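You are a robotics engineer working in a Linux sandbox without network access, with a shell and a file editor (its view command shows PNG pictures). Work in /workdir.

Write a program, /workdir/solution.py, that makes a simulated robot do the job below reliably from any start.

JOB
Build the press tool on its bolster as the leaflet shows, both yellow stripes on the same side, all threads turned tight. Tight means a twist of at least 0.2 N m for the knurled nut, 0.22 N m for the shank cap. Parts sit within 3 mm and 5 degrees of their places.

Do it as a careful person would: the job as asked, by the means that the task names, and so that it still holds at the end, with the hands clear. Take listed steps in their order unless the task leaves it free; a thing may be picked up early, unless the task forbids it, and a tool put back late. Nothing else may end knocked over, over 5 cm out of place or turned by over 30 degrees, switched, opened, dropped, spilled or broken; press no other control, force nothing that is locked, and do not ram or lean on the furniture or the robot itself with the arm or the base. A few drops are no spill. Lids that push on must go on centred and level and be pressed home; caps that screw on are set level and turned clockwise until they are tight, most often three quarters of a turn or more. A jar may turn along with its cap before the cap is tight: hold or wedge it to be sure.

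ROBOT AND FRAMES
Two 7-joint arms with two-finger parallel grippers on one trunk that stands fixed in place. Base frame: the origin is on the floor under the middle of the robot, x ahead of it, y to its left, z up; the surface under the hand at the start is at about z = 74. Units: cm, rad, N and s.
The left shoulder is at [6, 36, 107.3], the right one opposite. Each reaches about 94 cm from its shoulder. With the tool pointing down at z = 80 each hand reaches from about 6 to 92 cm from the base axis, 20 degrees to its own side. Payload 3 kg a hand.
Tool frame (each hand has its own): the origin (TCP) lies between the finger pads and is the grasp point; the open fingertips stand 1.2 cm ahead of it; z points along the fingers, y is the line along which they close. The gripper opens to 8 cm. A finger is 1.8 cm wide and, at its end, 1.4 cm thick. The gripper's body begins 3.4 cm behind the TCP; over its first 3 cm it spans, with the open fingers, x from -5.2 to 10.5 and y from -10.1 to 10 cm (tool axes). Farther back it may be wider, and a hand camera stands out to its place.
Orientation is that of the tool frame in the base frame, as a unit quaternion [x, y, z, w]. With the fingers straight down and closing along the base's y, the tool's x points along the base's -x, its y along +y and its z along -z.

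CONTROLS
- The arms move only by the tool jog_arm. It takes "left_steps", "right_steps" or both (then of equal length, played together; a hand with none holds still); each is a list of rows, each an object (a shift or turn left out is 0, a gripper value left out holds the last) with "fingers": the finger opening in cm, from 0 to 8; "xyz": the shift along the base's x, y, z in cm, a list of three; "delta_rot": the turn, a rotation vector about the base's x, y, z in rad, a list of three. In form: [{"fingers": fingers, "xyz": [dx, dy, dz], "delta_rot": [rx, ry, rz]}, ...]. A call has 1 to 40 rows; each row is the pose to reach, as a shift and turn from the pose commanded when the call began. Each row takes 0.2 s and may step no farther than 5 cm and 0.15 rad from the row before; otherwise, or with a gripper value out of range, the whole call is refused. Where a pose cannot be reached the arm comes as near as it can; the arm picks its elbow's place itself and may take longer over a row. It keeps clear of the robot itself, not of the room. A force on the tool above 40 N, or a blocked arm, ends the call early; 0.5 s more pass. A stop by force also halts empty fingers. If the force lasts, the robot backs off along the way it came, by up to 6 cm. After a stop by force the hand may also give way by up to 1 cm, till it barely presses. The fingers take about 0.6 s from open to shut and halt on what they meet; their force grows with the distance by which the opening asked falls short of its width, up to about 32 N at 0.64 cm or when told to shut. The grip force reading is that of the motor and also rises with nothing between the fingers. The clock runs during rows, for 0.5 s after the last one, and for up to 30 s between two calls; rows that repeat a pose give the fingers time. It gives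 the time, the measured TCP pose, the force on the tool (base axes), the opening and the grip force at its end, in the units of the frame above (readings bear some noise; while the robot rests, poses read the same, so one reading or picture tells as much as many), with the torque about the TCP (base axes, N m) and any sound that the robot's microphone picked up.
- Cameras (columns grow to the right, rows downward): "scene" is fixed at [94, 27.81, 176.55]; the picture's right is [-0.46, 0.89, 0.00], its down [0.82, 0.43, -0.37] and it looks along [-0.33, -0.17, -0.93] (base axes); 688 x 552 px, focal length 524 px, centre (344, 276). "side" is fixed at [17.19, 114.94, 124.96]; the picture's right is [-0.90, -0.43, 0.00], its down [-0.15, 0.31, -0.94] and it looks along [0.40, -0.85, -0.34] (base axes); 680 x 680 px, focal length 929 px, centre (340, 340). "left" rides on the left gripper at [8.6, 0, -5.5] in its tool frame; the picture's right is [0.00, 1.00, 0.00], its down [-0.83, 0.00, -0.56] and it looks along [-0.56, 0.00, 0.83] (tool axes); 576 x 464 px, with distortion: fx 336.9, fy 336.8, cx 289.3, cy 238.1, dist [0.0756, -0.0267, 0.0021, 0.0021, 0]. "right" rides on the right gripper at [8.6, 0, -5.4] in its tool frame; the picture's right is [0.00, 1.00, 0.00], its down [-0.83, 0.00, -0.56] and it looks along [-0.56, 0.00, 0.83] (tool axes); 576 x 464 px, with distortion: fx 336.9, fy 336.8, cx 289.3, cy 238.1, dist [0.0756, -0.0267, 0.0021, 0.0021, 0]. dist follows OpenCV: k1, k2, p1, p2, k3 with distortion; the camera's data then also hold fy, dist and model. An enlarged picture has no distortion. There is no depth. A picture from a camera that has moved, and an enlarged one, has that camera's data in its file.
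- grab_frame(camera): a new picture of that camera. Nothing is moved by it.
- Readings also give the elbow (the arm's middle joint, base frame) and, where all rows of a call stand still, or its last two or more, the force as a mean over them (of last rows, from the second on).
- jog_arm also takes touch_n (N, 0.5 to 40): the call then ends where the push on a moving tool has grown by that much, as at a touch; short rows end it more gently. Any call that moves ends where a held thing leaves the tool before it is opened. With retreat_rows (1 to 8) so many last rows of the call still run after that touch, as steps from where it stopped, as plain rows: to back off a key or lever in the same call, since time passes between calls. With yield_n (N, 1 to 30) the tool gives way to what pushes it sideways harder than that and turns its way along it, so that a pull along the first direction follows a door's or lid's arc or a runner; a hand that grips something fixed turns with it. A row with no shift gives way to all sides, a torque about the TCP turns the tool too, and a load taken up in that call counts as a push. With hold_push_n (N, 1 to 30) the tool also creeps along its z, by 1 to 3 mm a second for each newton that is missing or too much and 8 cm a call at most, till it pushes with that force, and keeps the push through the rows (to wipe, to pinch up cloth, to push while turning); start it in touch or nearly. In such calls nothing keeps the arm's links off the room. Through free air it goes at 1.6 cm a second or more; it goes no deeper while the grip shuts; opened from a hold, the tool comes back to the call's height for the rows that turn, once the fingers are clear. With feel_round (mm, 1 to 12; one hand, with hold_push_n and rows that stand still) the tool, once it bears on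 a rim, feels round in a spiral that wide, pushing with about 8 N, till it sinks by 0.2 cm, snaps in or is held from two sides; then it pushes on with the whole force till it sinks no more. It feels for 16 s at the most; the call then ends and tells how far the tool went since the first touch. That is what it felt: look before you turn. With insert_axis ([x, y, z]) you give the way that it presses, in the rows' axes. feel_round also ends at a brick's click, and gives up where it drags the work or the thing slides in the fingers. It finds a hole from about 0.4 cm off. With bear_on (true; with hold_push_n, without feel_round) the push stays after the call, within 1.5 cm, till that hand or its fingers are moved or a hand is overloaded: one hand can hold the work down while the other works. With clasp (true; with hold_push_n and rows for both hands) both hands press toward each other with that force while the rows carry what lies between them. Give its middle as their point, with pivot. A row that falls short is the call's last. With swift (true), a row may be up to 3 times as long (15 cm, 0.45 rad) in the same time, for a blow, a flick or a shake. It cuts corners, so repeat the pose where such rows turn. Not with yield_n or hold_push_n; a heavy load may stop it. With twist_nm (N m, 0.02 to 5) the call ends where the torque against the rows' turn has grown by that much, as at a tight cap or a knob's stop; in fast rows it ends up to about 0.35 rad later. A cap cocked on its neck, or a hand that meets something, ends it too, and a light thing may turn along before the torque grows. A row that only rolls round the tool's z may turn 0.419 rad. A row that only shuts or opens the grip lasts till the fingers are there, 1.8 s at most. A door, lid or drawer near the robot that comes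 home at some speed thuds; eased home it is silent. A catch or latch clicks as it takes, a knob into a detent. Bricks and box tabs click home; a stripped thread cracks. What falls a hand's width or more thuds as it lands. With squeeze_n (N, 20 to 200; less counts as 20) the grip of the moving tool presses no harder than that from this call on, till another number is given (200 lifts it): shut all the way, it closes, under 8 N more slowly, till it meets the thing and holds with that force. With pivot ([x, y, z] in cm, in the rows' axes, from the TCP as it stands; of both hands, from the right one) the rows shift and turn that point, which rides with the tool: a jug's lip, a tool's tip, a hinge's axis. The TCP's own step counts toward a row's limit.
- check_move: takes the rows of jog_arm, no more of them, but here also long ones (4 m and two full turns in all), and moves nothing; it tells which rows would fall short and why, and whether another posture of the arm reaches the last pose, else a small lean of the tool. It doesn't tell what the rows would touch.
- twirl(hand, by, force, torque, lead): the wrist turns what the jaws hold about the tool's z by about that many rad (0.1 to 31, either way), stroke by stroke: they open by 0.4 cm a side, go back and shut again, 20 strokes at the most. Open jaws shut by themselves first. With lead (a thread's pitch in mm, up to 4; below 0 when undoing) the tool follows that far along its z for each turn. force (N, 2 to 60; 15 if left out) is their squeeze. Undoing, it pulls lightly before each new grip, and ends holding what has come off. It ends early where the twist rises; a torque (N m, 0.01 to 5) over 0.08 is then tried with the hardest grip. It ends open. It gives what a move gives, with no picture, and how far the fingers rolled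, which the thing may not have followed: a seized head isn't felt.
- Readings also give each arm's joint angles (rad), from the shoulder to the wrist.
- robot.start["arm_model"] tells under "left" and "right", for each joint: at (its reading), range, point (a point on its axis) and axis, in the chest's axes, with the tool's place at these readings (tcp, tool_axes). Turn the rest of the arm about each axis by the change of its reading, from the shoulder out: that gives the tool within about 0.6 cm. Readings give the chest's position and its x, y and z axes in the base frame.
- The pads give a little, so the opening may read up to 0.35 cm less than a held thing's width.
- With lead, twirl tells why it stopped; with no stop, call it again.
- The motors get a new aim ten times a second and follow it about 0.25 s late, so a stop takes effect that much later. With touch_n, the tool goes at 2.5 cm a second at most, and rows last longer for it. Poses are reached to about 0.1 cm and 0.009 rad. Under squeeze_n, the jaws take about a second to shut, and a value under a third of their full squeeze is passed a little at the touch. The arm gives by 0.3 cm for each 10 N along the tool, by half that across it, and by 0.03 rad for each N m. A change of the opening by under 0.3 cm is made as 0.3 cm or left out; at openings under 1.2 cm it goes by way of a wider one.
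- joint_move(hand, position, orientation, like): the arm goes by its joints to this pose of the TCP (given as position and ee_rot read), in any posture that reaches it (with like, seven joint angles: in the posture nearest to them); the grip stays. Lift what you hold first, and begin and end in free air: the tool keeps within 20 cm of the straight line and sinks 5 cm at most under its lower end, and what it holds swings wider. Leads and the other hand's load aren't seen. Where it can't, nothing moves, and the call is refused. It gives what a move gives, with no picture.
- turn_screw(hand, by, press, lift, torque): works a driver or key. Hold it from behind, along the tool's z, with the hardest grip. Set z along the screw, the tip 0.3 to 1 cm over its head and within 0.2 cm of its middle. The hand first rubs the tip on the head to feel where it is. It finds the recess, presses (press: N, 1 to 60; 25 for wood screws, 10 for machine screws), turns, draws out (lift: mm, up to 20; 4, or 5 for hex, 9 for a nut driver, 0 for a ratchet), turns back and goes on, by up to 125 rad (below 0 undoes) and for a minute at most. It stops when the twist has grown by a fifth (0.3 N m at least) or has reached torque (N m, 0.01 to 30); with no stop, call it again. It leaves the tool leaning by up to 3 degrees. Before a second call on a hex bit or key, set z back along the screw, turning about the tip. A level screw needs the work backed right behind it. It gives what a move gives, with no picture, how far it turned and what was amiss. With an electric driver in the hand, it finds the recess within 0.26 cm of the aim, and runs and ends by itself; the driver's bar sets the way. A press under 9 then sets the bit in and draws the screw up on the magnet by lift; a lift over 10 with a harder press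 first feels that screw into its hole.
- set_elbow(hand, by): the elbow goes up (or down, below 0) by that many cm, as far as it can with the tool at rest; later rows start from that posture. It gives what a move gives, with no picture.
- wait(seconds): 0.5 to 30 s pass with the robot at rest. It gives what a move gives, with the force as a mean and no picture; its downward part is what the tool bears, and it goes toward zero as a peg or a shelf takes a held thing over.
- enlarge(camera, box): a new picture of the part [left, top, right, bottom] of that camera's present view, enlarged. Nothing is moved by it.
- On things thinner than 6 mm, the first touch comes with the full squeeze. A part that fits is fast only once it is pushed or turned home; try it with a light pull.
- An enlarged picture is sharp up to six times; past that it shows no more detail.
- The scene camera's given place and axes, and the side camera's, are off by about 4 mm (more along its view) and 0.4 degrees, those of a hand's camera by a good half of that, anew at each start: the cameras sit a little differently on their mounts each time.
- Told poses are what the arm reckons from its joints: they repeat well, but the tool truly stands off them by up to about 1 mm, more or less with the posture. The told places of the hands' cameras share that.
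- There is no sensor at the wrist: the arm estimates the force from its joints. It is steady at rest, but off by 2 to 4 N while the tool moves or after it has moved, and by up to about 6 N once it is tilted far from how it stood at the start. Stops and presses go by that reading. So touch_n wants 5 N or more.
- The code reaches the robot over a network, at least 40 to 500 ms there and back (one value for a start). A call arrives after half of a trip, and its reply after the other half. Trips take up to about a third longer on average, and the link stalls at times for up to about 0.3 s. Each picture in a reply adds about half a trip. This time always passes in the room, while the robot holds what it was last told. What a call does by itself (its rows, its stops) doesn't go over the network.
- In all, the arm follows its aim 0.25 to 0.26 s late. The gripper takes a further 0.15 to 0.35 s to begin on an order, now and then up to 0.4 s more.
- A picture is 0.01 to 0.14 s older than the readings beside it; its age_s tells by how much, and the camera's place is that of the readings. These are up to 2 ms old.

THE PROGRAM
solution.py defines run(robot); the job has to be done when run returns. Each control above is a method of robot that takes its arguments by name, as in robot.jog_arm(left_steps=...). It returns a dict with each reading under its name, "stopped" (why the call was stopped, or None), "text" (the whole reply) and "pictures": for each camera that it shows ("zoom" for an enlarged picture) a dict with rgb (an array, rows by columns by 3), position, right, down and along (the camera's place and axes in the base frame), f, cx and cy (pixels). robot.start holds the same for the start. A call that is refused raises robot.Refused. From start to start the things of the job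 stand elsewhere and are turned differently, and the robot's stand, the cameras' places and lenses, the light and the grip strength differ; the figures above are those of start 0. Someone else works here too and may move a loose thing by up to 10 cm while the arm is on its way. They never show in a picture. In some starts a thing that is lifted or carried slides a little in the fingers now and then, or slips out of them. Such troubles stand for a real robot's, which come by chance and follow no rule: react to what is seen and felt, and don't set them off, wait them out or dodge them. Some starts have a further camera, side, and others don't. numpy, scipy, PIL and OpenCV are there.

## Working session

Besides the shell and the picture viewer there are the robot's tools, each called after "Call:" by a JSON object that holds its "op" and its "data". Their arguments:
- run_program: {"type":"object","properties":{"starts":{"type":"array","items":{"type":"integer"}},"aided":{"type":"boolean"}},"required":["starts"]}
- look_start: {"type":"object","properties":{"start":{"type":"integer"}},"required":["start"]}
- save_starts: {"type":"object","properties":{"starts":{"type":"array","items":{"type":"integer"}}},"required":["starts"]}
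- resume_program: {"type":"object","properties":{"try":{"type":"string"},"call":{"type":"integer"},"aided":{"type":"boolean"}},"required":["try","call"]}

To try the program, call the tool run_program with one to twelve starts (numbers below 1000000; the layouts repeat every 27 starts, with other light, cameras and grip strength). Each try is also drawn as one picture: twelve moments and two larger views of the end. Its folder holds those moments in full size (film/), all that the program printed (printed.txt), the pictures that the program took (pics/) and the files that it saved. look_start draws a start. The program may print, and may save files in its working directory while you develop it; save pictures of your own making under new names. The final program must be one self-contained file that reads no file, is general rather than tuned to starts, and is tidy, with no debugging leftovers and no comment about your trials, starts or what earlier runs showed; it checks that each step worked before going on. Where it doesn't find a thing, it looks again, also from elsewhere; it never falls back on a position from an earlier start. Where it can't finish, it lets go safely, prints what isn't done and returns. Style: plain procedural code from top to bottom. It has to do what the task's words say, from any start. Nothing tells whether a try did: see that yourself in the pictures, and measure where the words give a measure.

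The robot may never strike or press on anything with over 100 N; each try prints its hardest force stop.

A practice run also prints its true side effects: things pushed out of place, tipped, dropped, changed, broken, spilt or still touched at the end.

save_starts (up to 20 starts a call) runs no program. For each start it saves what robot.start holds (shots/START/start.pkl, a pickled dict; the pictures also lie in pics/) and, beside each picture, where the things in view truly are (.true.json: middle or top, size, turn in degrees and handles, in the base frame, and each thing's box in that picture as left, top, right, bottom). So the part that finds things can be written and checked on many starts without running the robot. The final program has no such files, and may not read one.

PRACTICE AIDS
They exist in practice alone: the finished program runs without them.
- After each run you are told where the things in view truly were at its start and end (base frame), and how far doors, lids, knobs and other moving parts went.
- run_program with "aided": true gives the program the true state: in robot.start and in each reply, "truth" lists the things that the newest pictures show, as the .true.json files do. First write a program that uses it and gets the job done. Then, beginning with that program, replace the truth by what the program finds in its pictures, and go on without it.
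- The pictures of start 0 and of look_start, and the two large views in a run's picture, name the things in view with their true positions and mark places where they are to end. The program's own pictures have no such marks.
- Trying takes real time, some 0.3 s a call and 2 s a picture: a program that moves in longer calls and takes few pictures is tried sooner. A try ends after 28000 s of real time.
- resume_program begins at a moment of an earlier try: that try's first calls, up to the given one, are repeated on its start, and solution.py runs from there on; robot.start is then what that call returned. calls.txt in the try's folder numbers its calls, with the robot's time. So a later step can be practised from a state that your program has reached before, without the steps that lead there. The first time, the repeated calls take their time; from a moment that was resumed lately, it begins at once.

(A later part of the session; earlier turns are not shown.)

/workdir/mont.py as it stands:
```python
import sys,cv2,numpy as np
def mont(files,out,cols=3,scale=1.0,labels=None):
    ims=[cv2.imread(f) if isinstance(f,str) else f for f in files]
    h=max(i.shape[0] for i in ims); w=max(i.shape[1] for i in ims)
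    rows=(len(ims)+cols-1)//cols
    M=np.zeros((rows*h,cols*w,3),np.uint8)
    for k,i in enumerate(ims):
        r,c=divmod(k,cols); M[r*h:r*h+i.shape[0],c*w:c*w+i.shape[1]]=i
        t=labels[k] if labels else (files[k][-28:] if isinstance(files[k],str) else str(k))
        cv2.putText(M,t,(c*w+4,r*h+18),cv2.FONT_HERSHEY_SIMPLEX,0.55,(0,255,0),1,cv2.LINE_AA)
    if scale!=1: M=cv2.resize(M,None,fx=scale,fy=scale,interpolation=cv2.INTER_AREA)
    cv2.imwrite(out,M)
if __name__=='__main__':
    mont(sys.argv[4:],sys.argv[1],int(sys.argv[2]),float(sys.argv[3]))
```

Call:
{"op": "run_program", "data": {"starts": [999,1000,1001,1002,1003,1004,1005,1006,1007,1008,1009,1010]}}

```text
start 999: the program ran to its end; ended at 1794 s after 943 calls; force stops 0; side effects: none; picture: runs/064_start999/film.png
truly, at the start (base frame, cm): die set bolster middle [70.3, 4.3, 77.5], turned -100.0 degrees; guide pillar middle [84.1, 39.9, 80.5], turned -105.0 degrees; dowel pin middle [81.8, 31.4, 77.1], turned -105.0 degrees; strip guide middle [59.2, 17.1, 74.4], turned -11.0 degrees; urethane spring middle [65.8, -33.4, 76.5], turned -115.0 degrees; guide pillar middle [82.9, 35.6, 80.5], turned -105.0 degrees; dowel pin middle [80.9, 27.9, 77.1], turned -105.0 degrees; strip guide middle [92.1, 34.4, 74.4], turned 4.0 degrees; urethane spring middle [65.3, -25.6, 76.5], turned -47.0 degrees; die plate middle [65.8, 29.1, 74.7], turned 111.0 degrees; stripper plate middle [63.8, -13.6, 74.5], turned 100.0 degrees; punch plate middle [80.2, -15.3, 75.4], turned 32.0 degrees; small die button middle [69.5, 42.0, 74.7], turned -115.0 degrees; thin punch middle [80.0, 24.4, 78.7], turned -105.0 degrees; large die button middle [56.1, 9.2, 74.7], turned -163.0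 degrees; thick punch middle [79.0, 20.6, 78.7], turned -105.0 degrees
truly, at the end (base frame, cm): die set bolster middle [70.3, 4.3, 77.5], turned -102.0 degrees; guide pillar middle [68.8, -2.4, 80.5], turned -132.0 degrees; dowel pin middle [69.3, 7.2, 77.1], turned 35.0 degrees; strip guide middle [70.8, 6.9, 78.2], turned -101.0 degrees; urethane spring middle [71.8, 10.9, 80.3], turned -128.0 degrees; guide pillar middle [71.7, 10.9, 80.5], turned -98.0 degrees; dowel pin middle [68.2, 1.9, 77.1], turned -53.0 degrees; strip guide middle [69.7, 1.6, 78.2], turned -102.0 degrees; urethane spring middle [68.8, -2.4, 80.3], turned -29.0 degrees; die plate middle [70.3, 4.3, 77.1], turned -102.0 degrees; stripper plate middle [70.3, 4.2, 79.1], turned -102.0 degrees; punch plate middle [70.3, 4.2, 84.2], turned -103.0 degrees; small die button middle [69.1, 4.5, 77.1], turned -178.0 degrees; thin punch middle [69.1, 4.5, 82.7], turned -68.0 degrees; large die button middle [71.1, 4.1, 77.1], turned 166.0 degrees; thick punch middle [71.1, 4.0, 82.7], turned -115.0 degrees
Trouble at the large button: stopped in row 4 (right hand): the held thing left the tool; the commanded pose is now the measured one
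Trouble at the spring: stopped in row 4 (right hand): the held thing left the tool; the commanded pose is now the measured one
The press tool is built.

start 1000: the program ran to its end; ended at 1273 s after 826 calls; force stops 0; side effects: none; picture: runs/064_start1000/film.png
truly, at the start (base frame, cm): die set bolster middle [71.2, -4.8, 77.5], turned -93.0 degrees; guide pillar middle [79.0, 30.5, 80.5], turned -90.0 degrees; dowel pin middle [79.0, 21.7, 77.1], turned -90.0 degrees; strip guide middle [83.9, 2.7, 74.4], turned 159.0 degrees; urethane spring middle [60.7, 5.0, 76.5], turned 127.0 degrees; guide pillar middle [79.0, 26.0, 80.5], turned -90.0 degrees; dowel pin middle [79.0, 18.1, 77.1], turned -90.0 degrees; strip guide middle [85.5, 17.8, 74.4], turned 161.0 degrees; urethane spring middle [82.2, -20.8, 76.5], turned -43.0 degrees; die plate middle [64.3, 15.6, 74.7], turned -36.0 degrees; stripper plate middle [52.2, -20.3, 74.5], turned -142.0 degrees; punch plate middle [77.7, -36.2, 75.4], turned 107.0 degrees; small die button middle [55.4, -7.8, 74.7], turned 88.0 degrees; thin punch middle [79.0, 14.5, 78.7], turned -90.0 degrees; large die button middle [68.2, 24.1, 74.7], turned -66.0 degrees; thick punch middle [79.0, 10.5, 78.7], turned -90.0 degrees
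truly, at the end (base frame, cm): die set bolster middle [71.1, -5.0, 77.5], turned -95.0 degrees; guide pillar middle [71.7, 1.8, 80.5], turned -119.0 degrees; dowel pin middle [69.2, -7.5, 77.1], turned -46.0 degrees; strip guide middle [71.3, -2.3, 78.2], turned -95.0 degrees; urethane spring middle [70.4, -11.8, 80.3], turned 87.0 degrees; guide pillar middle [70.4, -11.8, 80.5], turned -80.0 degrees; dowel pin middle [69.7, -2.2, 77.1], turned -26.0 degrees; strip guide middle [70.8, -7.7, 78.2], turned -95.0 degrees; urethane spring middle [71.7, 1.8, 80.3], turned -28.0 degrees; die plate middle [71.0, -5.0, 77.1], turned -95.0 degrees; stripper plate middle [71.0, -5.0, 79.1], turned -95.0 degrees; punch plate middle [71.1, -5.0, 84.2], turned -96.0 degrees; small die button middle [69.8, -4.9, 77.1], turned 83.0 degrees; thin punch middle [69.9, -4.9, 82.7], turned -37.0 degrees; large die button middle [71.9, -5.1, 77.1], turned -111.0 degrees; thick punch middle [72.0, -5.1, 82.7], turned -107.0 degrees
The press tool is built.

start 1001: the program ran to its end; ended at 1334 s after 833 calls; force stops 0; side effects: none; picture: runs/064_start1001/film.png
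truly, at the start (base frame, cm): die set bolster middle [54.3, 0.5, 77.5], turned 122.0 degrees; guide pillar middle [81.6, 32.5, 80.5], turned -88.0 degrees; dowel pin middle [81.9, 23.7, 77.1], turned -88.0 degrees; strip guide middle [67.2, 7.4, 74.4], turned 26.0 degrees; urethane spring middle [80.4, 0.7, 76.5], turned 62.0 degrees; guide pillar middle [81.8, 28.0, 80.5], turned -88.0 degrees; dowel pin middle [82.1, 20.1, 77.1], turned -88.0 degrees; strip guide middle [72.6, 37.7, 74.4], turned 33.0 degrees; urethane spring middle [50.2, -24.6, 76.5], turned -44.0 degrees; die plate middle [69.1, 16.7, 74.7], turned 109.0 degrees; stripper plate middle [59.1, -21.5, 74.5], turned 65.0 degrees; punch plate middle [78.1, -13.2, 75.4], turned -57.0 degrees; small die button middle [64.2, 38.6, 74.7], turned -28.0 degrees; thin punch middle [82.2, 16.5, 78.7], turned -88.0 degrees; large die button middle [81.7, 39.3, 74.7], turned -155.0 degrees; thick punch middle [82.4, 12.5, 78.7], turned -88.0 degrees
truly, at the end (base frame, cm): die set bolster middle [54.3, 0.5, 77.5], turned 119.0 degrees; guide pillar middle [57.5, -5.5, 80.5], turned -121.0 degrees; dowel pin middle [57.0, -1.1, 77.1], turned -103.0 degrees; strip guide middle [55.6, -1.8, 78.2], turned 119.0 degrees; urethane spring middle [51.1, 6.5, 80.3], turned 19.0 degrees; guide pillar middle [51.1, 6.5, 80.5], turned -117.0 degrees; dowel pin middle [54.4, 3.6, 77.1], turned 168.0 degrees; strip guide middle [53.0, 2.9, 78.2], turned 119.0 degrees; urethane spring middle [57.5, -5.5, 80.3], turned -25.0 degrees; die plate middle [54.3, 0.5, 77.1], turned 119.0 degrees; stripper plate middle [54.3, 0.5, 79.1], turned 118.0 degrees; punch plate middle [54.3, 0.5, 84.2], turned 117.0 degrees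; small die button middle [55.4, 1.1, 77.1], turned -48.0 degrees; thin punch middle [55.3, 1.1, 82.7], turned 177.0 degrees; large die button middle [53.5, 0.1, 77.1], turned -166.0 degrees; thick punch middle [53.5, 0.1, 82.7], turned -123.0 degrees
Trouble at the small button: the small button is not where it was
The press tool is built.

start 1002: the program ran to its end; ended at 1636 s after 950 calls; force stops 0; side effects: none; picture: runs/064_start1002/film.png
truly, at the start (base frame, cm): die set bolster middle [77.5, -4.9, 77.5], turned 3.0 degrees; guide pillar middle [83.5, 24.0, 80.5], turned -94.0 degrees; dowel pin middle [82.9, 15.2, 77.1], turned -94.0 degrees; strip guide middle [71.9, 5.7, 74.4], turned 69.0 degrees; urethane spring middle [63.2, -27.1, 76.5], turned 61.0 degrees; guide pillar middle [83.2, 19.5, 80.5], turned -94.0 degrees; dowel pin middle [82.6, 11.6, 77.1], turned -94.0 degrees; strip guide middle [63.2, -1.6, 74.4], turned -134.0 degrees; urethane spring middle [56.2, -36.4, 76.5], turned 17.0 degrees; die plate middle [58.2, 27.5, 74.7], turned 157.0 degrees; stripper plate middle [72.2, -16.4, 74.5], turned 173.0 degrees; punch plate middle [88.0, -40.9, 75.4], turned 29.0 degrees; small die button middle [63.1, 12.0, 74.7], turned 112.0 degrees; thin punch middle [82.3, 8.0, 78.7], turned -94.0 degrees; large die button middle [83.4, 40.0, 74.7], turned 29.0 degrees; thick punch middle [82.1, 4.0, 78.7], turned -94.0 degrees
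truly, at the end (base frame, cm): die set bolster middle [77.4, -4.9, 77.5], turned 2.0 degrees; guide pillar middle [70.6, -5.1, 80.5], turned -117.0 degrees; dowel pin middle [80.2, -6.4, 77.1], turned 174.0 degrees; strip guide middle [80.1, -4.8, 78.2], turned 3.0 degrees; urethane spring middle [70.6, -5.1, 80.3], turned 84.0 degrees; guide pillar middle [84.2, -4.7, 80.5], turned -167.0 degrees; dowel pin middle [74.8, -6.6, 77.1], turned -98.0 degrees; strip guide middle [74.7, -5.1, 78.2], turned 3.0 degrees; urethane spring middle [84.2, -4.7, 80.3], turned -2.0 degrees; die plate middle [77.4, -4.9, 77.1], turned 3.0 degrees; stripper plate middle [77.4, -5.0, 79.1], turned 3.0 degrees; punch plate middle [77.4, -4.9, 84.2], turned 1.0 degrees; small die button middle [77.5, -6.2, 77.1], turned 25.0 degrees; thin punch middle [77.4, -6.1, 82.7], turned -100.0 degrees; large die button middle [77.3, -4.0, 77.1], turned 62.0 degrees; thick punch middle [77.3, -4.0, 82.7], turned -79.0 degrees
The press tool is built.

start 1003: the program ran to its end; ended at 1242 s after 801 calls; force stops 0; side effects: none; picture: runs/064_start1003/film.png
truly, at the start (base frame, cm): die set bolster middle [69.7, -3.6, 77.5], turned 166.0 degrees; guide pillar middle [78.6, 26.7, 80.5], turned -95.0 degrees; dowel pin middle [77.8, 18.0, 77.1], turned -95.0 degrees; strip guide middle [81.8, 43.6, 74.4], turned 166.0 degrees; urethane spring middle [77.4, -23.6, 76.5], turned 124.0 degrees; guide pillar middle [78.2, 22.2, 80.5], turned -95.0 degrees; dowel pin middle [77.5, 14.4, 77.1], turned -95.0 degrees; strip guide middle [53.5, 27.0, 74.4], turned 118.0 degrees; urethane spring middle [50.7, -6.1, 76.5], turned 160.0 degrees; die plate middle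 [59.2, 17.5, 74.7], turned 54.0 degrees; stripper plate middle [69.9, -16.2, 74.5], turned -167.0 degrees; punch plate middle [56.0, -29.7, 75.4], turned 31.0 degrees; small die button middle [54.9, 7.7, 74.7], turned 71.0 degrees; thin punch middle [77.2, 10.8, 78.7], turned -95.0 degrees; large die button middle [50.7, 13.4, 74.7], turned -89.0 degrees; thick punch middle [76.8, 6.8, 78.7], turned -95.0 degrees
truly, at the end (base frame, cm): die set bolster middle [69.6, -3.9, 77.5], turned 165.0 degrees; guide pillar middle [63.0, -2.1, 80.5], turned -115.0 degrees; dowel pin middle [72.6, -3.1, 77.1], turned -135.0 degrees; strip guide middle [67.0, -3.2, 78.2], turned 165.0 degrees; urethane spring middle [63.0, -2.0, 80.3], turned 149.0 degrees; guide pillar middle [76.1, -5.8, 80.5], turned -90.0 degrees; dowel pin middle [67.4, -1.7, 77.1], turned -85.0 degrees; strip guide middle [72.2, -4.6, 78.2], turned 165.0 degrees; urethane spring middle [76.1, -5.8, 80.3], turned 144.0 degrees; die plate middle [69.6, -3.9, 77.1], turned 165.0 degrees; stripper plate middle [69.6, -4.0, 79.1], turned 165.0 degrees; punch plate middle [69.6, -3.9, 84.2], turned 163.0 degrees; small die button middle [69.9, -2.8, 77.1], turned 136.0 degrees; thin punch middle [69.9, -2.8, 82.7], turned -140.0 degrees; large die button middle [69.4, -4.8, 77.1], turned -36.0 degrees; thick punch middle [69.3, -4.8, 82.7], turned -106.0 degrees
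The press tool is built.

start 1004: the program ran to its end; ended at 1296 s after 800 calls; force stops 0; side effects: none; picture: runs/064_start1004/film.png
truly, at the start (base frame, cm): die set bolster middle [68.8, 6.5, 77.5], turned -89.0 degrees; guide pillar middle [79.1, 38.8, 80.5], turned -88.0 degrees; dowel pin middle [79.5, 30.0, 77.1], turned -88.0 degrees; strip guide middle [58.3, 20.9, 74.4], turned 89.0 degrees; urethane spring middle [57.2, -29.8, 76.5], turned 68.0 degrees; guide pillar middle [79.3, 34.3, 80.5], turned -88.0 degrees; dowel pin middle [79.6, 26.4, 77.1], turned -88.0 degrees; strip guide middle [67.1, 50.6, 74.4], turned 121.0 degrees; urethane spring middle [70.6, -8.2, 76.5], turned -172.0 degrees; die plate middle [54.0, 34.1, 74.7], turned 107.0 degrees; stripper plate middle [52.6, -9.2, 74.5], turned -141.0 degrees; punch plate middle [80.0, -15.0, 75.4], turned -85.0 degrees; small die button middle [72.0, 35.7, 74.7], turned -137.0 degrees; thin punch middle [79.8, 22.8, 78.7], turned -88.0 degrees; large die button middle [72.1, 43.5, 74.7], turned 94.0 degrees; thick punch middle [79.9, 18.8, 78.7], turned -88.0 degrees
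truly, at the end (base frame, cm): die set bolster middle [68.8, 6.4, 77.5], turned -90.0 degrees; guide pillar middle [68.7, -0.4, 80.5], turned -120.0 degrees; dowel pin middle [67.1, 9.1, 77.1], turned 40.0 degrees; strip guide middle [68.7, 9.1, 78.2], turned -90.0 degrees; urethane spring middle [68.7, -0.4, 80.3], turned 88.0 degrees; guide pillar middle [68.8, 13.2, 80.5], turned -105.0 degrees; dowel pin middle [67.2, 3.7, 77.1], turned -159.0 degrees; strip guide middle [68.7, 3.7, 78.2], turned -90.0 degrees; urethane spring middle [68.8, 13.2, 80.3], turned 170.0 degrees; die plate middle [68.7, 6.4, 77.1], turned -90.0 degrees; stripper plate middle [68.7, 6.4, 79.1], turned -90.0 degrees; punch plate middle [68.8, 6.4, 84.2], turned -91.0 degrees; small die button middle [67.5, 6.4, 77.1], turned 153.0 degrees; thin punch middle [67.6, 6.4, 82.7], turned -40.0 degrees; large die button middle [69.6, 6.4, 77.1], turned 45.0 degrees; thick punch middle [69.7, 6.4, 82.7], turned -102.0 degrees
Trouble at the thin punch: stopped in row 6 (left hand): the held thing left the tool; the commanded pose is now the measured one
The press tool is built.

start 1005: the program ran to its end; ended at 1400 s after 843 calls; force stops 0; side effects: none; picture: runs/064_start1005/film.png
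truly, at the start (base frame, cm): die set bolster middle [67.9, 19.0, 77.5], turned -91.0 degrees; guide pillar middle [80.6, 41.0, 80.5], turned -87.0 degrees; dowel pin middle [81.0, 32.2, 77.1], turned -87.0 degrees; strip guide middle [83.0, 47.5, 74.4], turned 167.0 degrees; urethane spring middle [80.3, 13.8, 76.5], turned 82.0 degrees; guide pillar middle [80.8, 36.5, 80.5], turned -87.0 degrees; dowel pin middle [81.2, 28.6, 77.1], turned -87.0 degrees; strip guide middle [69.5, 58.3, 74.4], turned 25.0 degrees; urethane spring middle [67.8, -24.5, 76.5], turned 59.0 degrees; die plate middle [55.0, 34.5, 74.7], turned -178.0 degrees; stripper plate middle [63.7, -11.7, 74.5], turned -45.0 degrees; punch plate middle [77.2, -6.4, 75.4], turned 122.0 degrees; small die button middle [58.8, 18.4, 74.7], turned 65.0 degrees; thin punch middle [81.4, 25.0, 78.7], turned -87.0 degrees; large die button middle [52.0, 20.0, 74.7], turned 88.0 degrees; thick punch middle [81.6, 21.0, 78.7], turned -87.0 degrees
truly, at the end (base frame, cm): die set bolster middle [67.9, 19.0, 77.5], turned -92.0 degrees; guide pillar middle [67.6, 12.2, 80.5], turned -107.0 degrees; dowel pin middle [66.3, 16.3, 77.1], turned 19.0 degrees; strip guide middle [67.9, 16.3, 78.2], turned -92.0 degrees; urethane spring middle [68.2, 25.8, 80.3], turned 91.0 degrees; guide pillar middle [68.2, 25.8, 80.5], turned -86.0 degrees; dowel pin middle [66.4, 21.7, 77.1], turned -142.0 degrees; strip guide middle [68.0, 21.6, 78.2], turned -92.0 degrees; urethane spring middle [67.6, 12.2, 80.3], turned 75.0 degrees; die plate middle [67.9, 19.0, 77.1], turned -92.0 degrees; stripper plate middle [67.9, 18.9, 79.1], turned -92.0 degrees; punch plate middle [67.9, 19.0, 84.2], turned -93.0 degrees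; small die button middle [66.7, 19.0, 77.1], turned 13.0 degrees; thin punch middle [66.7, 19.0, 82.7], turned -37.0 degrees; large die button middle [68.8, 18.9, 77.1], turned 56.0 degrees; thick punch middle [68.8, 18.9, 82.7], turned -93.0 degrees
Trouble at the die plate: the die plate is not where it was
The press tool is built.

start 1006: the program ran to its end; ended at 1273 s after 800 calls; force stops 0; side effects: none; picture: runs/064_start1006/film.png
truly, at the start (base frame, cm): die set bolster middle [63.2, 25.4, 77.5], turned 14.0 degrees; guide pillar middle [80.5, 41.3, 80.5], turned -88.0 degrees; dowel pin middle [80.7, 32.5, 77.1], turned -88.0 degrees; strip guide middle [73.1, 38.5, 74.4], turned -164.0 degrees; urethane spring middle [49.7, 0.9, 76.5], turned 20.0 degrees; guide pillar middle [80.6, 36.8, 80.5], turned -88.0 degrees; dowel pin middle [80.8, 28.9, 77.1], turned -88.0 degrees; strip guide middle [54.2, 40.4, 74.4], turned 21.0 degrees; urethane spring middle [71.6, -10.2, 76.5], turned -112.0 degrees; die plate middle [79.2, 51.0, 74.7], turned 131.0 degrees; stripper plate middle [64.7, -38.8, 74.5], turned 57.0 degrees; punch plate middle [68.2, 7.5, 75.4], turned -151.0 degrees; small die button middle [80.5, 11.8, 74.7], turned 103.0 degrees; thin punch middle [80.9, 25.3, 78.7], turned -88.0 degrees; large die button middle [67.9, 45.2, 74.7], turned 153.0 degrees; thick punch middle [81.0, 21.3, 78.7], turned -88.0 degrees
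truly, at the end (base frame, cm): die set bolster middle [63.2, 25.3, 77.5], turned 11.0 degrees; guide pillar middle [56.5, 24.0, 80.5], turned -108.0 degrees; dowel pin middle [60.9, 23.2, 77.1], turned -31.0 degrees; strip guide middle [65.9, 25.9, 78.2], turned 11.0 degrees; urethane spring middle [56.5, 24.0, 80.3], turned 43.0 degrees; guide pillar middle [69.9, 26.6, 80.5], turned -93.0 degrees; dowel pin middle [66.2, 24.3, 77.1], turned -118.0 degrees; strip guide middle [60.6, 24.8, 78.2], turned 11.0 degrees; urethane spring middle [69.9, 26.6, 80.3], turned -134.0 degrees; die plate middle [63.2, 25.3, 77.1], turned 11.0 degrees; stripper plate middle [63.2, 25.3, 79.1], turned 11.0 degrees; punch plate middle [63.2, 25.3, 84.2], turned 10.0 degrees; small die button middle [63.4, 24.2, 77.1], turned 175.0 degrees; thin punch middle [63.4, 24.2, 82.7], turned -119.0 degrees; large die button middle [63.0, 26.2, 77.1], turned -156.0 degrees; thick punch middle [63.0, 26.2, 82.7], turned -90.0 degrees
Trouble at the guide: the guide is not where it was
The press tool is built.

start 1007: the program ran to its end; ended at 1562 s after 946 calls; force stops 0; side effects: pt spring0 on the floor; picture: runs/064_start1007/film.png
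truly, at the start (base frame, cm): die set bolster middle [71.2, -3.3, 77.5], turned -60.0 degrees; guide pillar middle [79.8, 32.7, 80.5], turned -97.0 degrees; dowel pin middle [78.8, 23.9, 77.1], turned -97.0 degrees; strip guide middle [91.8, 25.6, 74.4], turned 133.0 degrees; urethane spring middle [48.7, -15.7, 76.5], turned 75.0 degrees; guide pillar middle [79.3, 28.2, 80.5], turned -97.0 degrees; dowel pin middle [78.3, 20.4, 77.1], turned -97.0 degrees; strip guide middle [57.6, 22.2, 74.4], turned -50.0 degrees; urethane spring middle [63.3, -18.6, 76.5], turned -165.0 degrees; die plate middle [67.4, 15.9, 74.7], turned -82.0 degrees; stripper plate middle [68.2, -49.3, 74.5], turned 171.0 degrees; punch plate middle [78.7, -35.8, 75.4], turned -91.0 degrees; small die button middle [84.0, 2.5, 74.7], turned 85.0 degrees; thin punch middle [77.9, 16.8, 78.7], turned -97.0 degrees; large die button middle [52.9, 27.6, 74.7], turned -90.0 degrees; thick punch middle [77.4, 12.8, 78.7], turned -97.0 degrees
truly, at the end (base frame, cm): die set bolster middle [71.2, -3.3, 77.5], turned -63.0 degrees; guide pillar middle [68.1, 2.7, 80.5], turned -113.0 degrees; dowel pin middle [68.6, -1.7, 77.1], turned 178.0 degrees; strip guide middle [72.5, -5.7, 78.2], turned -63.0 degrees; urethane spring middle [19.3, -27.7, 1.4], turned 114.0 degrees; guide pillar middle [74.3, -9.4, 80.5], turned -94.0 degrees; dowel pin middle [71.0, -6.5, 77.1], turned -133.0 degrees; strip guide middle [70.0, -0.9, 78.2], turned -63.0 degrees; urethane spring middle [63.3, -18.6, 76.5], turned -165.0 degrees; die plate middle [71.2, -3.4, 77.1], turned -63.0 degrees; stripper plate middle [71.3, -3.3, 79.1], turned -63.0 degrees; punch plate middle [78.7, -35.8, 75.4], turned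 -91.0 degrees; small die button middle [70.2, -3.9, 77.1], turned 52.0 degrees; thin punch middle [77.9, 16.8, 78.7], turned -97.0 degrees; large die button middle [72.0, -3.0, 77.1], turned -92.0 degrees; thick punch middle [77.4, 12.8, 78.7], turned -97.0 degrees
Trouble at the guide: stopped in row 19 (left hand): the held thing left the tool; the commanded pose is now the measured one
Trouble at the spring: stopped in row 6 (right hand): the held thing left the tool; the commanded pose is now the measured one
Trouble at the spring: no hand can press on the spring
Trouble at the spring: no hand can press on the spring
Trouble at the spring: no hand can press on the spring
Trouble at the spring: no hand can press on the spring
Trouble at the spring: no hand can press on the spring
Not built in: spring, spring, punch plate, thick punch, thin punch, cap

start 1008: the program ran to its end; ended at 1259 s after 785 calls; force stops 0; side effects: none; picture: runs/064_start1008/film.png
truly, at the start (base frame, cm): die set bolster middle [67.7, 10.1, 77.5], turned 54.0 degrees; guide pillar middle [78.2, 50.7, 80.5], turned -100.0 degrees; dowel pin middle [76.7, 42.0, 77.1], turned -100.0 degrees; strip guide middle [64.3, 33.3, 74.4], turned -98.0 degrees; urethane spring middle [67.6, -36.4, 76.5], turned -10.0 degrees; guide pillar middle [77.5, 46.2, 80.5], turned -100.0 degrees; dowel pin middle [76.2, 38.4, 77.1], turned -100.0 degrees; strip guide middle [64.4, 52.5, 74.4], turned 5.0 degrees; urethane spring middle [68.2, -15.8, 76.5], turned 104.0 degrees; die plate middle [56.8, 45.7, 74.7], turned 30.0 degrees; stripper plate middle [50.5, 12.1, 74.5], turned 117.0 degrees; punch plate middle [84.3, -21.5, 75.4], turned 68.0 degrees; small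 die button middle [63.9, 38.4, 74.7], turned 152.0 degrees; thin punch middle [75.6, 34.9, 78.7], turned -100.0 degrees; large die button middle [55.4, 20.2, 74.7], turned 48.0 degrees; thick punch middle [74.9, 30.9, 78.7], turned -100.0 degrees
truly, at the end (base frame, cm): die set bolster middle [67.6, 10.2, 77.5], turned 52.0 degrees; guide pillar middle [71.9, 15.5, 80.5], turned -138.0 degrees; dowel pin middle [67.2, 7.1, 77.1], turned -57.0 degrees; strip guide middle [69.3, 12.4, 78.2], turned 52.0 degrees; urethane spring middle [71.9, 15.5, 80.3], turned 1.0 degrees; guide pillar middle [63.4, 4.9, 80.5], turned -114.0 degrees; dowel pin middle [70.5, 11.3, 77.1], turned 163.0 degrees; strip guide middle [65.9, 8.0, 78.2], turned 52.0 degrees; urethane spring middle [63.4, 4.8, 80.3], turned 126.0 degrees; die plate middle [67.6, 10.2, 77.1], turned 52.0 degrees; stripper plate middle [67.6, 10.2, 79.1], turned 52.0 degrees; punch plate middle [67.6, 10.2, 84.2], turned 51.0 degrees; small die button middle [68.6, 9.5, 77.1], turned 59.0 degrees; thin punch middle [68.5, 9.4, 82.7], turned -95.0 degrees; large die button middle [66.9, 10.8, 77.1], turned 11.0 degrees; thick punch middle [66.9, 10.8, 82.7], turned -106.0 degrees
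The press tool is built.

start 1009: the program ran to its end; ended at 1572 s after 848 calls; force stops 0; side effects: none; picture: runs/064_start1009/film.png
truly, at the start (base frame, cm): die set bolster middle [73.9, 5.4, 77.5], turned 141.0 degrees; guide pillar middle [72.5, 37.9, 80.5], turned -72.0 degrees; dowel pin middle [75.2, 29.6, 77.1], turned -72.0 degrees; strip guide middle [80.7, 49.0, 74.4], turned -101.0 degrees; urethane spring middle [52.7, 9.4, 76.5], turned -23.0 degrees; guide pillar middle [73.9, 33.7, 80.5], turned -72.0 degrees; dowel pin middle [76.3, 26.1, 77.1], turned -72.0 degrees; strip guide middle [63.3, 33.1, 74.4], turned -3.0 degrees; urethane spring middle [51.0, -24.0, 76.5], turned 47.0 degrees; die plate middle [64.0, 21.3, 74.7], turned -103.0 degrees; stripper plate middle [55.6, -34.3, 74.5], turned 151.0 degrees; punch plate middle [67.8, -18.3, 75.4], turned 177.0 degrees; small die button middle [58.2, -3.4, 74.7], turned -129.0 degrees; thin punch middle [77.5, 22.7, 78.7], turned -72.0 degrees; large die button middle [89.6, 32.9, 74.7], turned 171.0 degrees; thick punch middle [78.7, 18.9, 78.7], turned -72.0 degrees
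truly, at the end (base frame, cm): die set bolster middle [73.8, 5.5, 77.5], turned 138.0 degrees; guide pillar middle [78.8, 0.9, 80.5], turned -52.0 degrees; dowel pin middle [76.9, 4.8, 77.1], turned -160.0 degrees; strip guide middle [75.8, 3.7, 78.2], turned 138.0 degrees; urethane spring middle [68.8, 10.1, 80.3], turned -26.0 degrees; guide pillar middle [68.8, 10.1, 80.5], turned -95.0 degrees; dowel pin middle [72.9, 8.5, 77.1], turned -172.0 degrees; strip guide middle [71.8, 7.3, 78.2], turned 138.0 degrees; urethane spring middle [78.8, 0.9, 80.3], turned 123.0 degrees; die plate middle [73.8, 5.5, 77.1], turned 138.0 degrees; stripper plate middle [73.7, 5.5, 79.1], turned 138.0 degrees; punch plate middle [73.8, 5.5, 84.2], turned 136.0 degrees; small die button middle [74.6, 6.4, 77.1], turned -91.0 degrees; thin punch middle [74.6, 6.3, 82.7], turned -154.0 degrees; large die button middle [73.2, 4.8, 77.1], turned 149.0 degrees; thick punch middle [73.2, 4.8, 82.7], turned -85.0 degrees
Trouble at the guide: the guide is not where it was
The press tool is built.

start 1010: the program ran to its end; ended at 1597 s after 929 calls; force stops 0; side effects: none; picture: runs/064_start1010/film.png
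truly, at the start (base frame, cm): die set bolster middle [74.6, -9.7, 77.5], turned -117.0 degrees; guide pillar middle [80.0, 25.8, 80.5], turned -86.0 degrees; dowel pin middle [80.6, 17.0, 77.1], turned -86.0 degrees; strip guide middle [76.3, 32.6, 74.4], turned -27.0 degrees; urethane spring middle [56.4, -5.9, 76.5], turned -63.0 degrees; guide pillar middle [80.3, 21.3, 80.5], turned -86.0 degrees; dowel pin middle [80.9, 13.4, 77.1], turned -86.0 degrees; strip guide middle [57.6, 8.8, 74.4], turned 64.0 degrees; urethane spring middle [60.3, -19.2, 76.5], turned -121.0 degrees; die plate middle [65.4, 26.4, 74.7], turned -142.0 degrees; stripper plate middle [87.5, -6.8, 74.5], turned -83.0 degrees; punch plate middle [88.8, -30.2, 75.4], turned 1.0 degrees; small die button middle [65.1, 15.8, 74.7], turned 160.0 degrees; thin punch middle [81.1, 9.8, 78.7], turned -86.0 degrees; large die button middle [64.2, 43.0, 74.7], turned 15.0 degrees; thick punch middle [81.4, 5.8, 78.7], turned -86.0 degrees
truly, at the end (base frame, cm): die set bolster middle [74.5, -9.8, 77.5], turned -119.0 degrees; guide pillar middle [71.1, -15.7, 80.5], turned -65.0 degrees; dowel pin middle [71.8, -11.4, 77.1], turned -147.0 degrees; strip guide middle [73.2, -12.2, 78.2], turned -119.0 degrees; urethane spring middle [71.1, -15.7, 80.3], turned -83.0 degrees; guide pillar middle [77.9, -3.9, 80.5], turned -66.0 degrees; dowel pin middle [74.4, -6.7, 77.1], turned -61.0 degrees; strip guide middle [75.8, -7.5, 78.2], turned -119.0 degrees; urethane spring middle [77.9, -3.9, 80.3], turned -111.0 degrees; die plate middle [74.5, -9.8, 77.1], turned -119.0 degrees; stripper plate middle [74.5, -9.9, 79.1], turned -119.0 degrees; punch plate middle [74.5, -9.8, 84.2], turned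 -121.0 degrees; small die button middle [73.4, -9.2, 77.1], turned 131.0 degrees; thin punch middle [73.5, -9.2, 82.7], turned -46.0 degrees; large die button middle [75.2, -10.2, 77.1], turned -35.0 degrees; thick punch middle [75.3, -10.3, 82.7], turned -71.0 degrees
Trouble at the punch plate: stopped in row 4 (right hand): the held thing left the tool; the commanded pose is now the measured one
The press tool is built.
```

```bash
cd /workdir; ls runs/064_start1007 runs/064_start1007/film; ls runs/064_start1007/pics | wc -l; awk '{print}' runs/064_start1007/calls.txt | grep -n wait
```

```text
runs/064_start1007:
calls.txt
film
film.png
pics
printed.txt
solution.py

runs/064_start1007/film:
00_0s.png
01_68s.png
02_114s.png
03_178s.png
04_251s.png
05_392s.png
06_543s.png
07_784s.png
08_918s.png
09_1138s.png
10_1333s.png
11_1562s.png
716
2:2 2.9 s wait
6:6 6.7 s wait
10:10 11.5 s wait
14:14 15.4 s wait
17:17 19.0 s wait
329:329 529.8 s wait
670:670 1211.1 s wait
727:727 1284.8 s wait
781:781 1354.9 s wait
835:835 1422.9 s wait
890:890 1491.2 s wait
944:944 1557.7 s wait
```

View /workdir/runs/064_start1007/film.png

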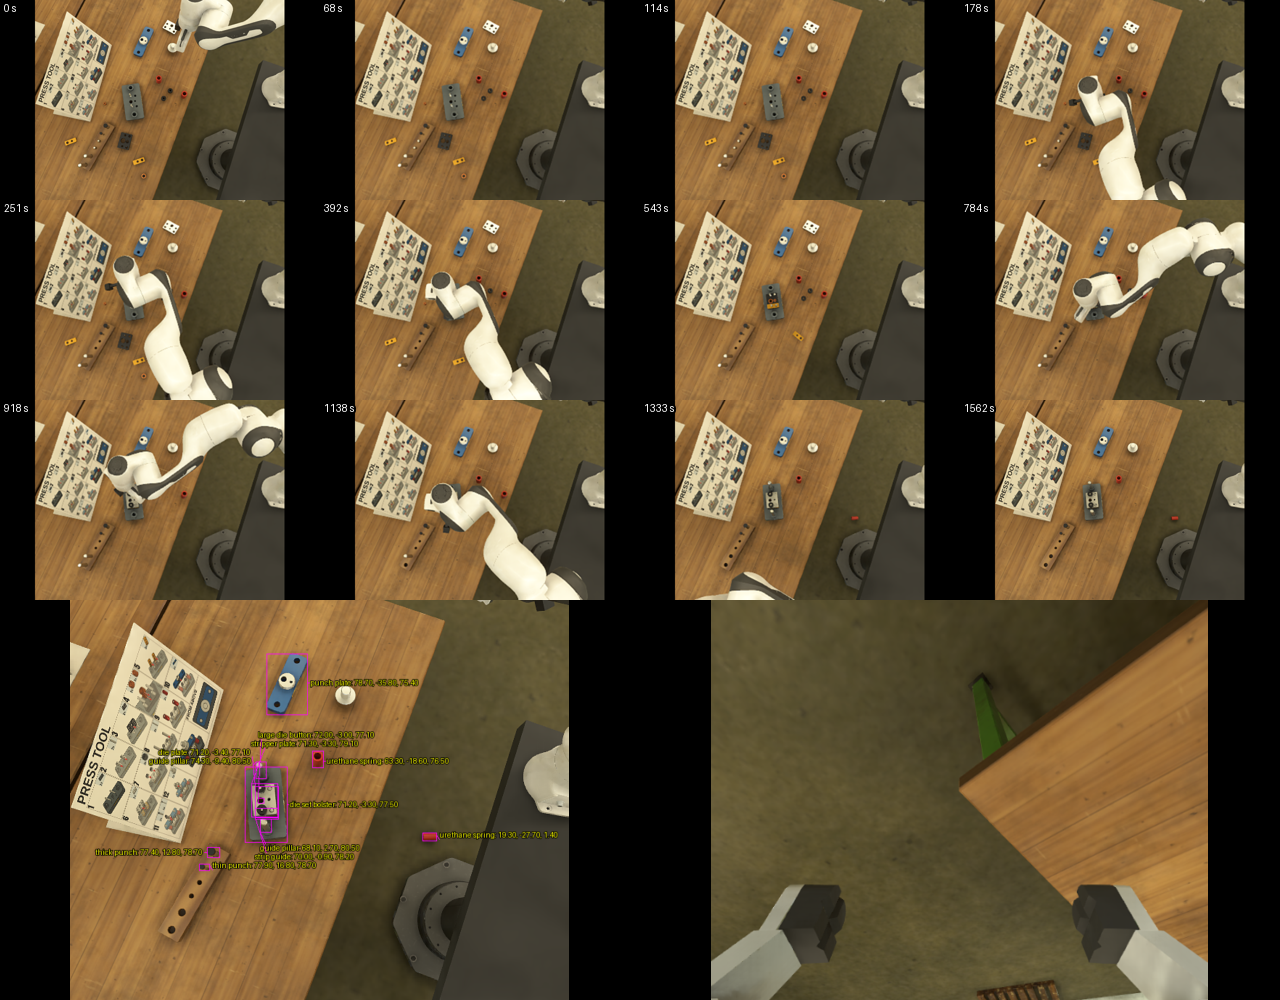

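```bash
cd /workdir && sed -n 655,675p runs/064_start1007/calls.txt; sed -n '/^def plan_press/,/^def plan_strokes/p' src/6_plan.py; cat src/5_survey.py
```

```text
655 1178.1 s jog_arm
656 1179.5 s jog_arm
657 1181.4 s jog_arm
658 1181.7 s enlarge
659 1183.0 s enlarge
660 1190.8 s jog_arm
661 1192.7 s joint_move
662 1196.5 s jog_arm
663 1196.8 s enlarge
664 1199.2 s jog_arm
665 1203.4 s jog_arm
666 1203.7 s enlarge
667 1205.7 s jog_arm
668 1207.2 s jog_arm
669 1209.3 s jog_arm
670 1211.1 s wait
671 1212.6 s jog_arm
672 1213.6 s joint_move
673 1215.0 s jog_arm
674 1216.7 s jog_arm
675 1220.6 s jog_arm
def plan_press(kind, pose, things):
    """The hand and the tool pose at which the shut fingertips bear on the middle of a part's top."""
    options = []
    for tilt in TILTS:
        touch = hand_pose((0, 0, HEIGHT[kind]), 0, tilt) @ frame((-PAD_HALF * np.sign(tilt), 0, -TIP))
        for hand in HANDS:
            for yaw in YAWS:
                tool = pose @ level(0, 0, 0, yaw) @ touch
                options.append((cost_of(hand, tool, 0, things) + 12 * abs(tilt) + (hand != bench.hand), hand, tool))
        cost, hand, tool = min(options, key=lambda option: option[0])
        if cost < 12 * abs(tilt) + 2:
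            break
    check(cost < np.inf, f"no hand can press on the {kind}")
    return hand, tool


def plan_strokes(kind, pose, things):


# ---------------------------------------------------------------- finding the things on the bench

BENCH_FROM, BENCH_TO, BENCH_EDGE = np.array([38.0, -78.0]), np.array([110.0, 78.0]), 44.0
LEAFLET_LEAN = frame(rotation=turn((0, -np.pi / 3, 0))) @ frame((29.7 / 2, 0, 0))
RACK_SLOTS = {"pillar": (-10, -5.5), "dowel": (-1.2, 2.4), "thin punch": (6,), "thick punch": (10,)}
RACK_FLOOR = 0.8
LARGEST_FIRST = ("bolster", "punch plate", "rack", "stripper", "die plate", "cap", "spring", "pillar", "thick punch",
                 "guide", "nut", "large button", "dowel", "thin punch", "small button")

# What is known of the bench. mirages are things that the scene camera showed but a hand did not find; untouched is
# that camera's first picture, and first holds the parts' poses in it; taken is the pose from which a part was last
# picked up; over tells how far over its place the present step's part stands, once it is on the bolster.
bench = SimpleNamespace(height=74.0, things=[], mirages=[], untouched=None, first=[], taken=np.eye(4), bolster=None,
                        hand=None, over=np.inf)


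def flat_edges(view, z, cell):
    """The view's edges laid onto the level plane at the height z, as the cosine and sine of twice their direction."""
    lens = np.array([[view.f, 0, view.centre[0]], [0, view.f, view.centre[1]], [0, 0, 1]])
    plane = lens @ view.camera[:3, :3].T @ np.c_[(0.1, 0, 0), (0, 0.1, 0), np.r_[BENCH_FROM, z] - view.camera[:3, 3]]
    size = np.rint((BENCH_TO - BENCH_FROM) / 0.1).astype(int)
    tones, free = (cv2.warpPerspective(image, plane, size, flags=cv2.INTER_LINEAR | cv2.WARP_INVERSE_MAP)
                   for image in (view.tones, view.free))
    dx, dy = cv2.Sobel(tones, cv2.CV_32F, 1, 0) / 8, cv2.Sobel(tones, cv2.CV_32F, 0, 1) / 8
    field = np.dstack([(dx * dx - dy * dy).sum(2), (2 * dx * dy).sum(2)])
    power = norm(field, axis=2) + 1e-6
    field *= (strength_of(np.sqrt(power)) / power * cv2.erode(free, np.ones((5, 5))))[..., None]
    return cv2.resize(field, None, fx=0.1 / cell, fy=0.1 / cell, interpolation=cv2.INTER_AREA)


def rims_from_above(shape):
    """The points and directions of the shape's upper rims, by their height."""
    rims = {}
    for piece in shape:
        points, directions = rim(piece, 0, piece[7])
        open_above = depth_inside(shape, points + (0, 0, 0.15)) < -0.05
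        if open_above.any():
            rims.setdefault(piece[7], []).append(np.c_[points, directions][open_above])
    return {z: np.vstack(found) for z, found in rims.items()}


def peaks(scores, count, apart):
    """The rows and columns of the highest scores that lie so far apart."""
    scores, found = scores.copy(), []
    for _ in range(count):
        found.append(np.unravel_index(scores.argmax(), scores.shape))
        cv2.circle(scores, (int(found[-1][1]), int(found[-1][0])), apart, -1e9, -1)
    return found


def likely_poses(view, kind, shape, count):
    """The poses on the table at which the shape's upper rims best match the view's edges."""
    cell, rims = max(0.1, RADIUS[kind] / 45), rims_from_above(shape)
    half = int(RADIUS[kind] / cell) + 3
    fields = {z: flat_edges(view, bench.height + z, cell) for z in rims}
    best, best_yaw = -np.inf, 0.0
    for yaw in [0.0] if kind in ROUND else span(np.pi, 2.5 * cell / RADIUS[kind]):
        scores = 0
        for z, edges in rims.items():
            columns, rows = np.rint(carry(level(0, 0, 0, yaw), edges[:, :3])[:, :2] / cell).astype(int).T + half
            angle = 2 * (np.arctan2(edges[:, 4], edges[:, 3]) + yaw)
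            template = np.zeros((2 * half + 1, 2 * half + 1, 2), np.float32)
            np.add.at(template, (rows, columns), -np.c_[np.cos(angle), np.sin(angle)])
            scores = scores + cv2.matchTemplate(fields[z], cv2.GaussianBlur(template, (0, 0), 0.7), cv2.TM_CCORR)
        best, best_yaw = np.maximum(best, scores), np.where(scores > best, yaw, best_yaw)
    best[:, :max(0, int((BENCH_EDGE - BENCH_FROM[0]) / cell) - half)] = -1e9
    corner = BENCH_FROM + (half + 0.5) * cell - 0.05
    return [level(*(corner + cell * np.array([column, row])), bench.height, best_yaw[row, column])
            for row, column in peaks(best, count, half)]


def new_spots(view, size):
    """The places where the scene shows edges that it did not show at first, apart from the arms and known things."""
    now = SimpleNamespace(**{**vars(view), "free": np.ones_like(view.free)})
    for hand in HANDS:
        joints = np.vstack([reading(hand, "elbow"), carry(tool_pose(hand), [(0, 0, -WRIST_BEHIND), (0, 0, -6)])])
        thickness = int(30 * pixels_per_cm(now, joints[1]))
        cv2.polylines(now.free, [project(now, joints).astype(np.int32)], False, 0, thickness)
    for thing in bench.things:
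        if all(norm(thing.pose - pose) > 1.5 for pose in bench.first):
            cover(now, thing)
    before = SimpleNamespace(**{**vars(now), "tones": bench.untouched})
    now, before = (norm(flat_edges(picture, bench.height + 1, 0.1), axis=2) for picture in (now, before))
    new = cv2.GaussianBlur(np.maximum(now - cv2.dilate(before, np.ones((5, 5))) - 0.1, 0), (0, 0), 7 * size)
    new[:, :int((BENCH_EDGE - BENCH_FROM[0]) / 0.1)] = 0
    return [level(*(BENCH_FROM + 0.1 * np.array([column, row])), bench.height)
            for row, column in peaks(new, 6 * new.any(), int(20 * size))]


def on_its_floor(view, kind, pose):
    """Takes a part that seems to be on the table along the line of sight onto the flat thing it is on, if any."""
    ray = view.camera[:3, 3] - middle_of(kind, pose)
    for thing in bench.things:
        piece = SHAPES[thing.kind][0]
        lifted = shifted(pose, ray * piece[7] / ray[2])
        over = outside_outline(piece, carry(inv(thing.pose), middle_of(kind, lifted))) < 0
        if over and thing.kind not in ROUND and is_upright(thing.pose):
            return lifted
    return pose


def fallen_poses(view, kind):
    """The poses in which a dropped part best matches what is new in the scene."""
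    size, poses = max(RADIUS[kind], HEIGHT[kind] / 2), []
    for spot in new_spots(view, size):
        close = look("scene", carry(spot, (0, 0, 1)), size + 2.5)
        fits = [fit_resting(kind, spot @ rest, close, 1.2 + size / 3, np.pi, z_slack=1e-4) for rest in rests_of(kind)]
        pose = on_its_floor(view, kind, max(fits, key=lambda fit: fit[1])[0])
        note("fallen", kind, pose, spot, max(fit[1] for fit in fits), close)  #D
        # A plate's faces look alike, so one on its edge is taken to have turned least since it was picked up.
        ways = [pose] if kind in ROUND or is_upright(pose) else [pose, flipped(kind, pose)]
        poses.append(min(ways, key=lambda way: norm(turn_between(bench.taken, way))))
    return poses


def cover(view, thing):
    """Leaves a known thing out of further searches in the view."""
    for piece in SHAPES[thing.kind]:
        outline = np.vstack([rim(piece, 0.25, z)[0] for z in piece[6:8]])
        cv2.fillConvexPoly(view.free, cv2.convexHull(project(view, carry(thing.pose, outline)).astype(np.int32)), 0)


def note_down(view, kind, pose):
    bench.things.append(SimpleNamespace(kind=kind, pose=pose))
    cover(view, bench.things[-1])


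def things_of(kind):
    return [thing for thing in bench.things if thing.kind == kind]


def shapes_near(pose):
    return [(SHAPES[thing.kind], thing.pose) for thing in bench.things if norm(thing.pose[:2, 3] - pose[:2, 3]) < 18]


def find_leaflet(view):
    edges = rim(SHAPES["leaflet"][0], 0, 0)
    tries = [(level(92, 0, bench.height, yaw) @ LEAFLET_LEAN, edges) for yaw in span(0.6, 0.03)]
    pose = search(view, tries, grid(span(16, 0.8), span(32, 0.8), [0]), 0.8)[0][1]
    pose, support = settle([(view, edges)], pose, frame(pose[:3, 3]), [1, 1, 0.1, 0.003, 0.003, 0.1], 0.6)
    log("   leaflet", pose[:3, 3], "%.2f" % support)  #D
    if support > 0.35:
        note_down(view, "leaflet", pose)


def overview(camera):
    """All that the camera sees; the scene is put together from four enlarged pictures."""
    count = 2 if camera == "scene" else 1
    height, width = np.array(rig.lens[camera]["rgb"].shape[:2]) // count
    tiles = [[order("enlarge", camera=camera, box=[int(x), int(y), int(x + width), int(y + height)])["pictures"]["zoom"]
              for x in np.arange(count) * width] for y in np.arange(count) * height]
    rgb = np.vstack([np.hstack([tile["rgb"] for tile in row]) for row in tiles])
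    view = as_view({**tiles[0][0], "rgb": rgb}, rig.correction[camera])
    view.free = np.pad(np.ones(view.size[::-1] - 6, np.uint8), 3)
    return view


def look_at(camera, kind, pose, margin):
    return look(camera, middle_of(kind, pose), min(12, max(RADIUS[kind], 0.4 * HEIGHT[kind])) + margin)


def confirm(camera, kind, pose):
    """Looks closely at a likely pose. Gives the true pose there, either way round, and its support."""
    view = look_at(camera, kind, pose, 1.0)
    built_on = kind == "bolster" and bench.bolster and norm(bench.bolster.pose - pose) < 1
    turns = [0] if kind in ROUND or kind == "rack" or built_on or not is_upright(pose) else [0, np.pi]
    fits = [fit_resting(kind, pose @ level(0, 0, 0, yaw), view, 0.8, 0.08, shapes_near(pose), 1e-4) for yaw in turns]
    log("   confirm", kind, pose[:2, 3].round(1), "" if is_upright(pose) else "fallen", ["%.2f" % fit[1] for fit in fits])  #D
    return max(fits, key=lambda fit: fit[1])


def find_things(camera, wanted, earlier=()):
    """Looks for the wanted kinds that aren't on the list of things yet: where the earlier things were,
    in the rack, all over the table, and at last fallen over."""
    view = overview(camera)
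    if bench.untouched is None:
        bench.untouched = view.tones
    for thing in bench.things:
        cover(view, thing)
    if not things_of("leaflet"):
        find_leaflet(view)
    for source in ("earlier", "anywhere"):
        for kind in LARGEST_FIRST:
            slots = [rack.pose @ level(x, 0, RACK_FLOOR)
                     for rack in things_of("rack") for x in RACK_SLOTS.get(kind, ())]
            pick_out(camera, view, kind, wanted, slots)
            lacking = wanted.count(kind) - len(things_of(kind))
            if source == "earlier":
                pick_out(camera, view, kind, wanted, [thing.pose for thing in earlier if thing.kind == kind])
            elif lacking > 0:
                pins = [piece for pin in RACK_SLOTS if pin in wanted and kind == "rack"
                        for x in RACK_SLOTS[pin] for piece in shape_at(pin, (x, 0, RACK_FLOOR))]
                pick_out(camera, view, kind, wanted, likely_poses(view, kind, SHAPES[kind] + pins, lacking + 1))
    for kind in LARGEST_FIRST:
        if camera == "scene" and kind in GRIPS and len(things_of(kind)) < wanted.count(kind):
            pick_out(camera, view, kind, wanted, fallen_poses(view, kind))


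def pick_out(camera, view, kind, wanted, poses):
    """Puts those of the poses on the list of things at which a wanted part truly stands."""
    if len(things_of(kind)) >= wanted.count(kind):
        return
    poses = [pose for pose in poses if in_picture(view, project(view, pose[:3, 3]))]
    mirages = [thing for thing in bench.mirages if thing.kind == kind and camera == "scene"]
    needed = 0.42 if kind in ("rack", "bolster") else 0.7 if kind in RACK_SLOTS else 0.6
    for pose, support in sorted((confirm(camera, kind, pose) for pose in poses), key=lambda fit: -fit[1]):
        known = any(norm(thing.pose[:2, 3] - pose[:2, 3]) < RADIUS[kind] and is_upright(thing.pose) == is_upright(pose)
                    for thing in things_of(kind) + mirages)
        if support > needed and not known and len(things_of(kind)) < wanted.count(kind):
            note_down(view, kind, pose)
```

```bash
cd /workdir && F=""; for s in 999 1000 1001 1002 1003 1004 1005 1006 1008 1009 1010; do F="$F $(ls runs/064_start$s/pics/*.png | sort -V | tail -2 | head -1)"; done; echo $F | cut -c1-200; python3 mont.py v/a.jpg 4 0.7 $F; ls runs/064_start999/pics | sort -V | tail -6
```

```text
runs/064_start999/pics/1001_zoom.png runs/064_start1000/pics/875_zoom.png runs/064_start1001/pics/883_zoom.png runs/064_start1002/pics/1005_zoom.png runs/064_start1003/pics/852_zoom.png runs/064_start
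943_zoom.json
943_zoom.png
1001_zoom.json
1001_zoom.png
1002_zoom.json
1002_zoom.png
```

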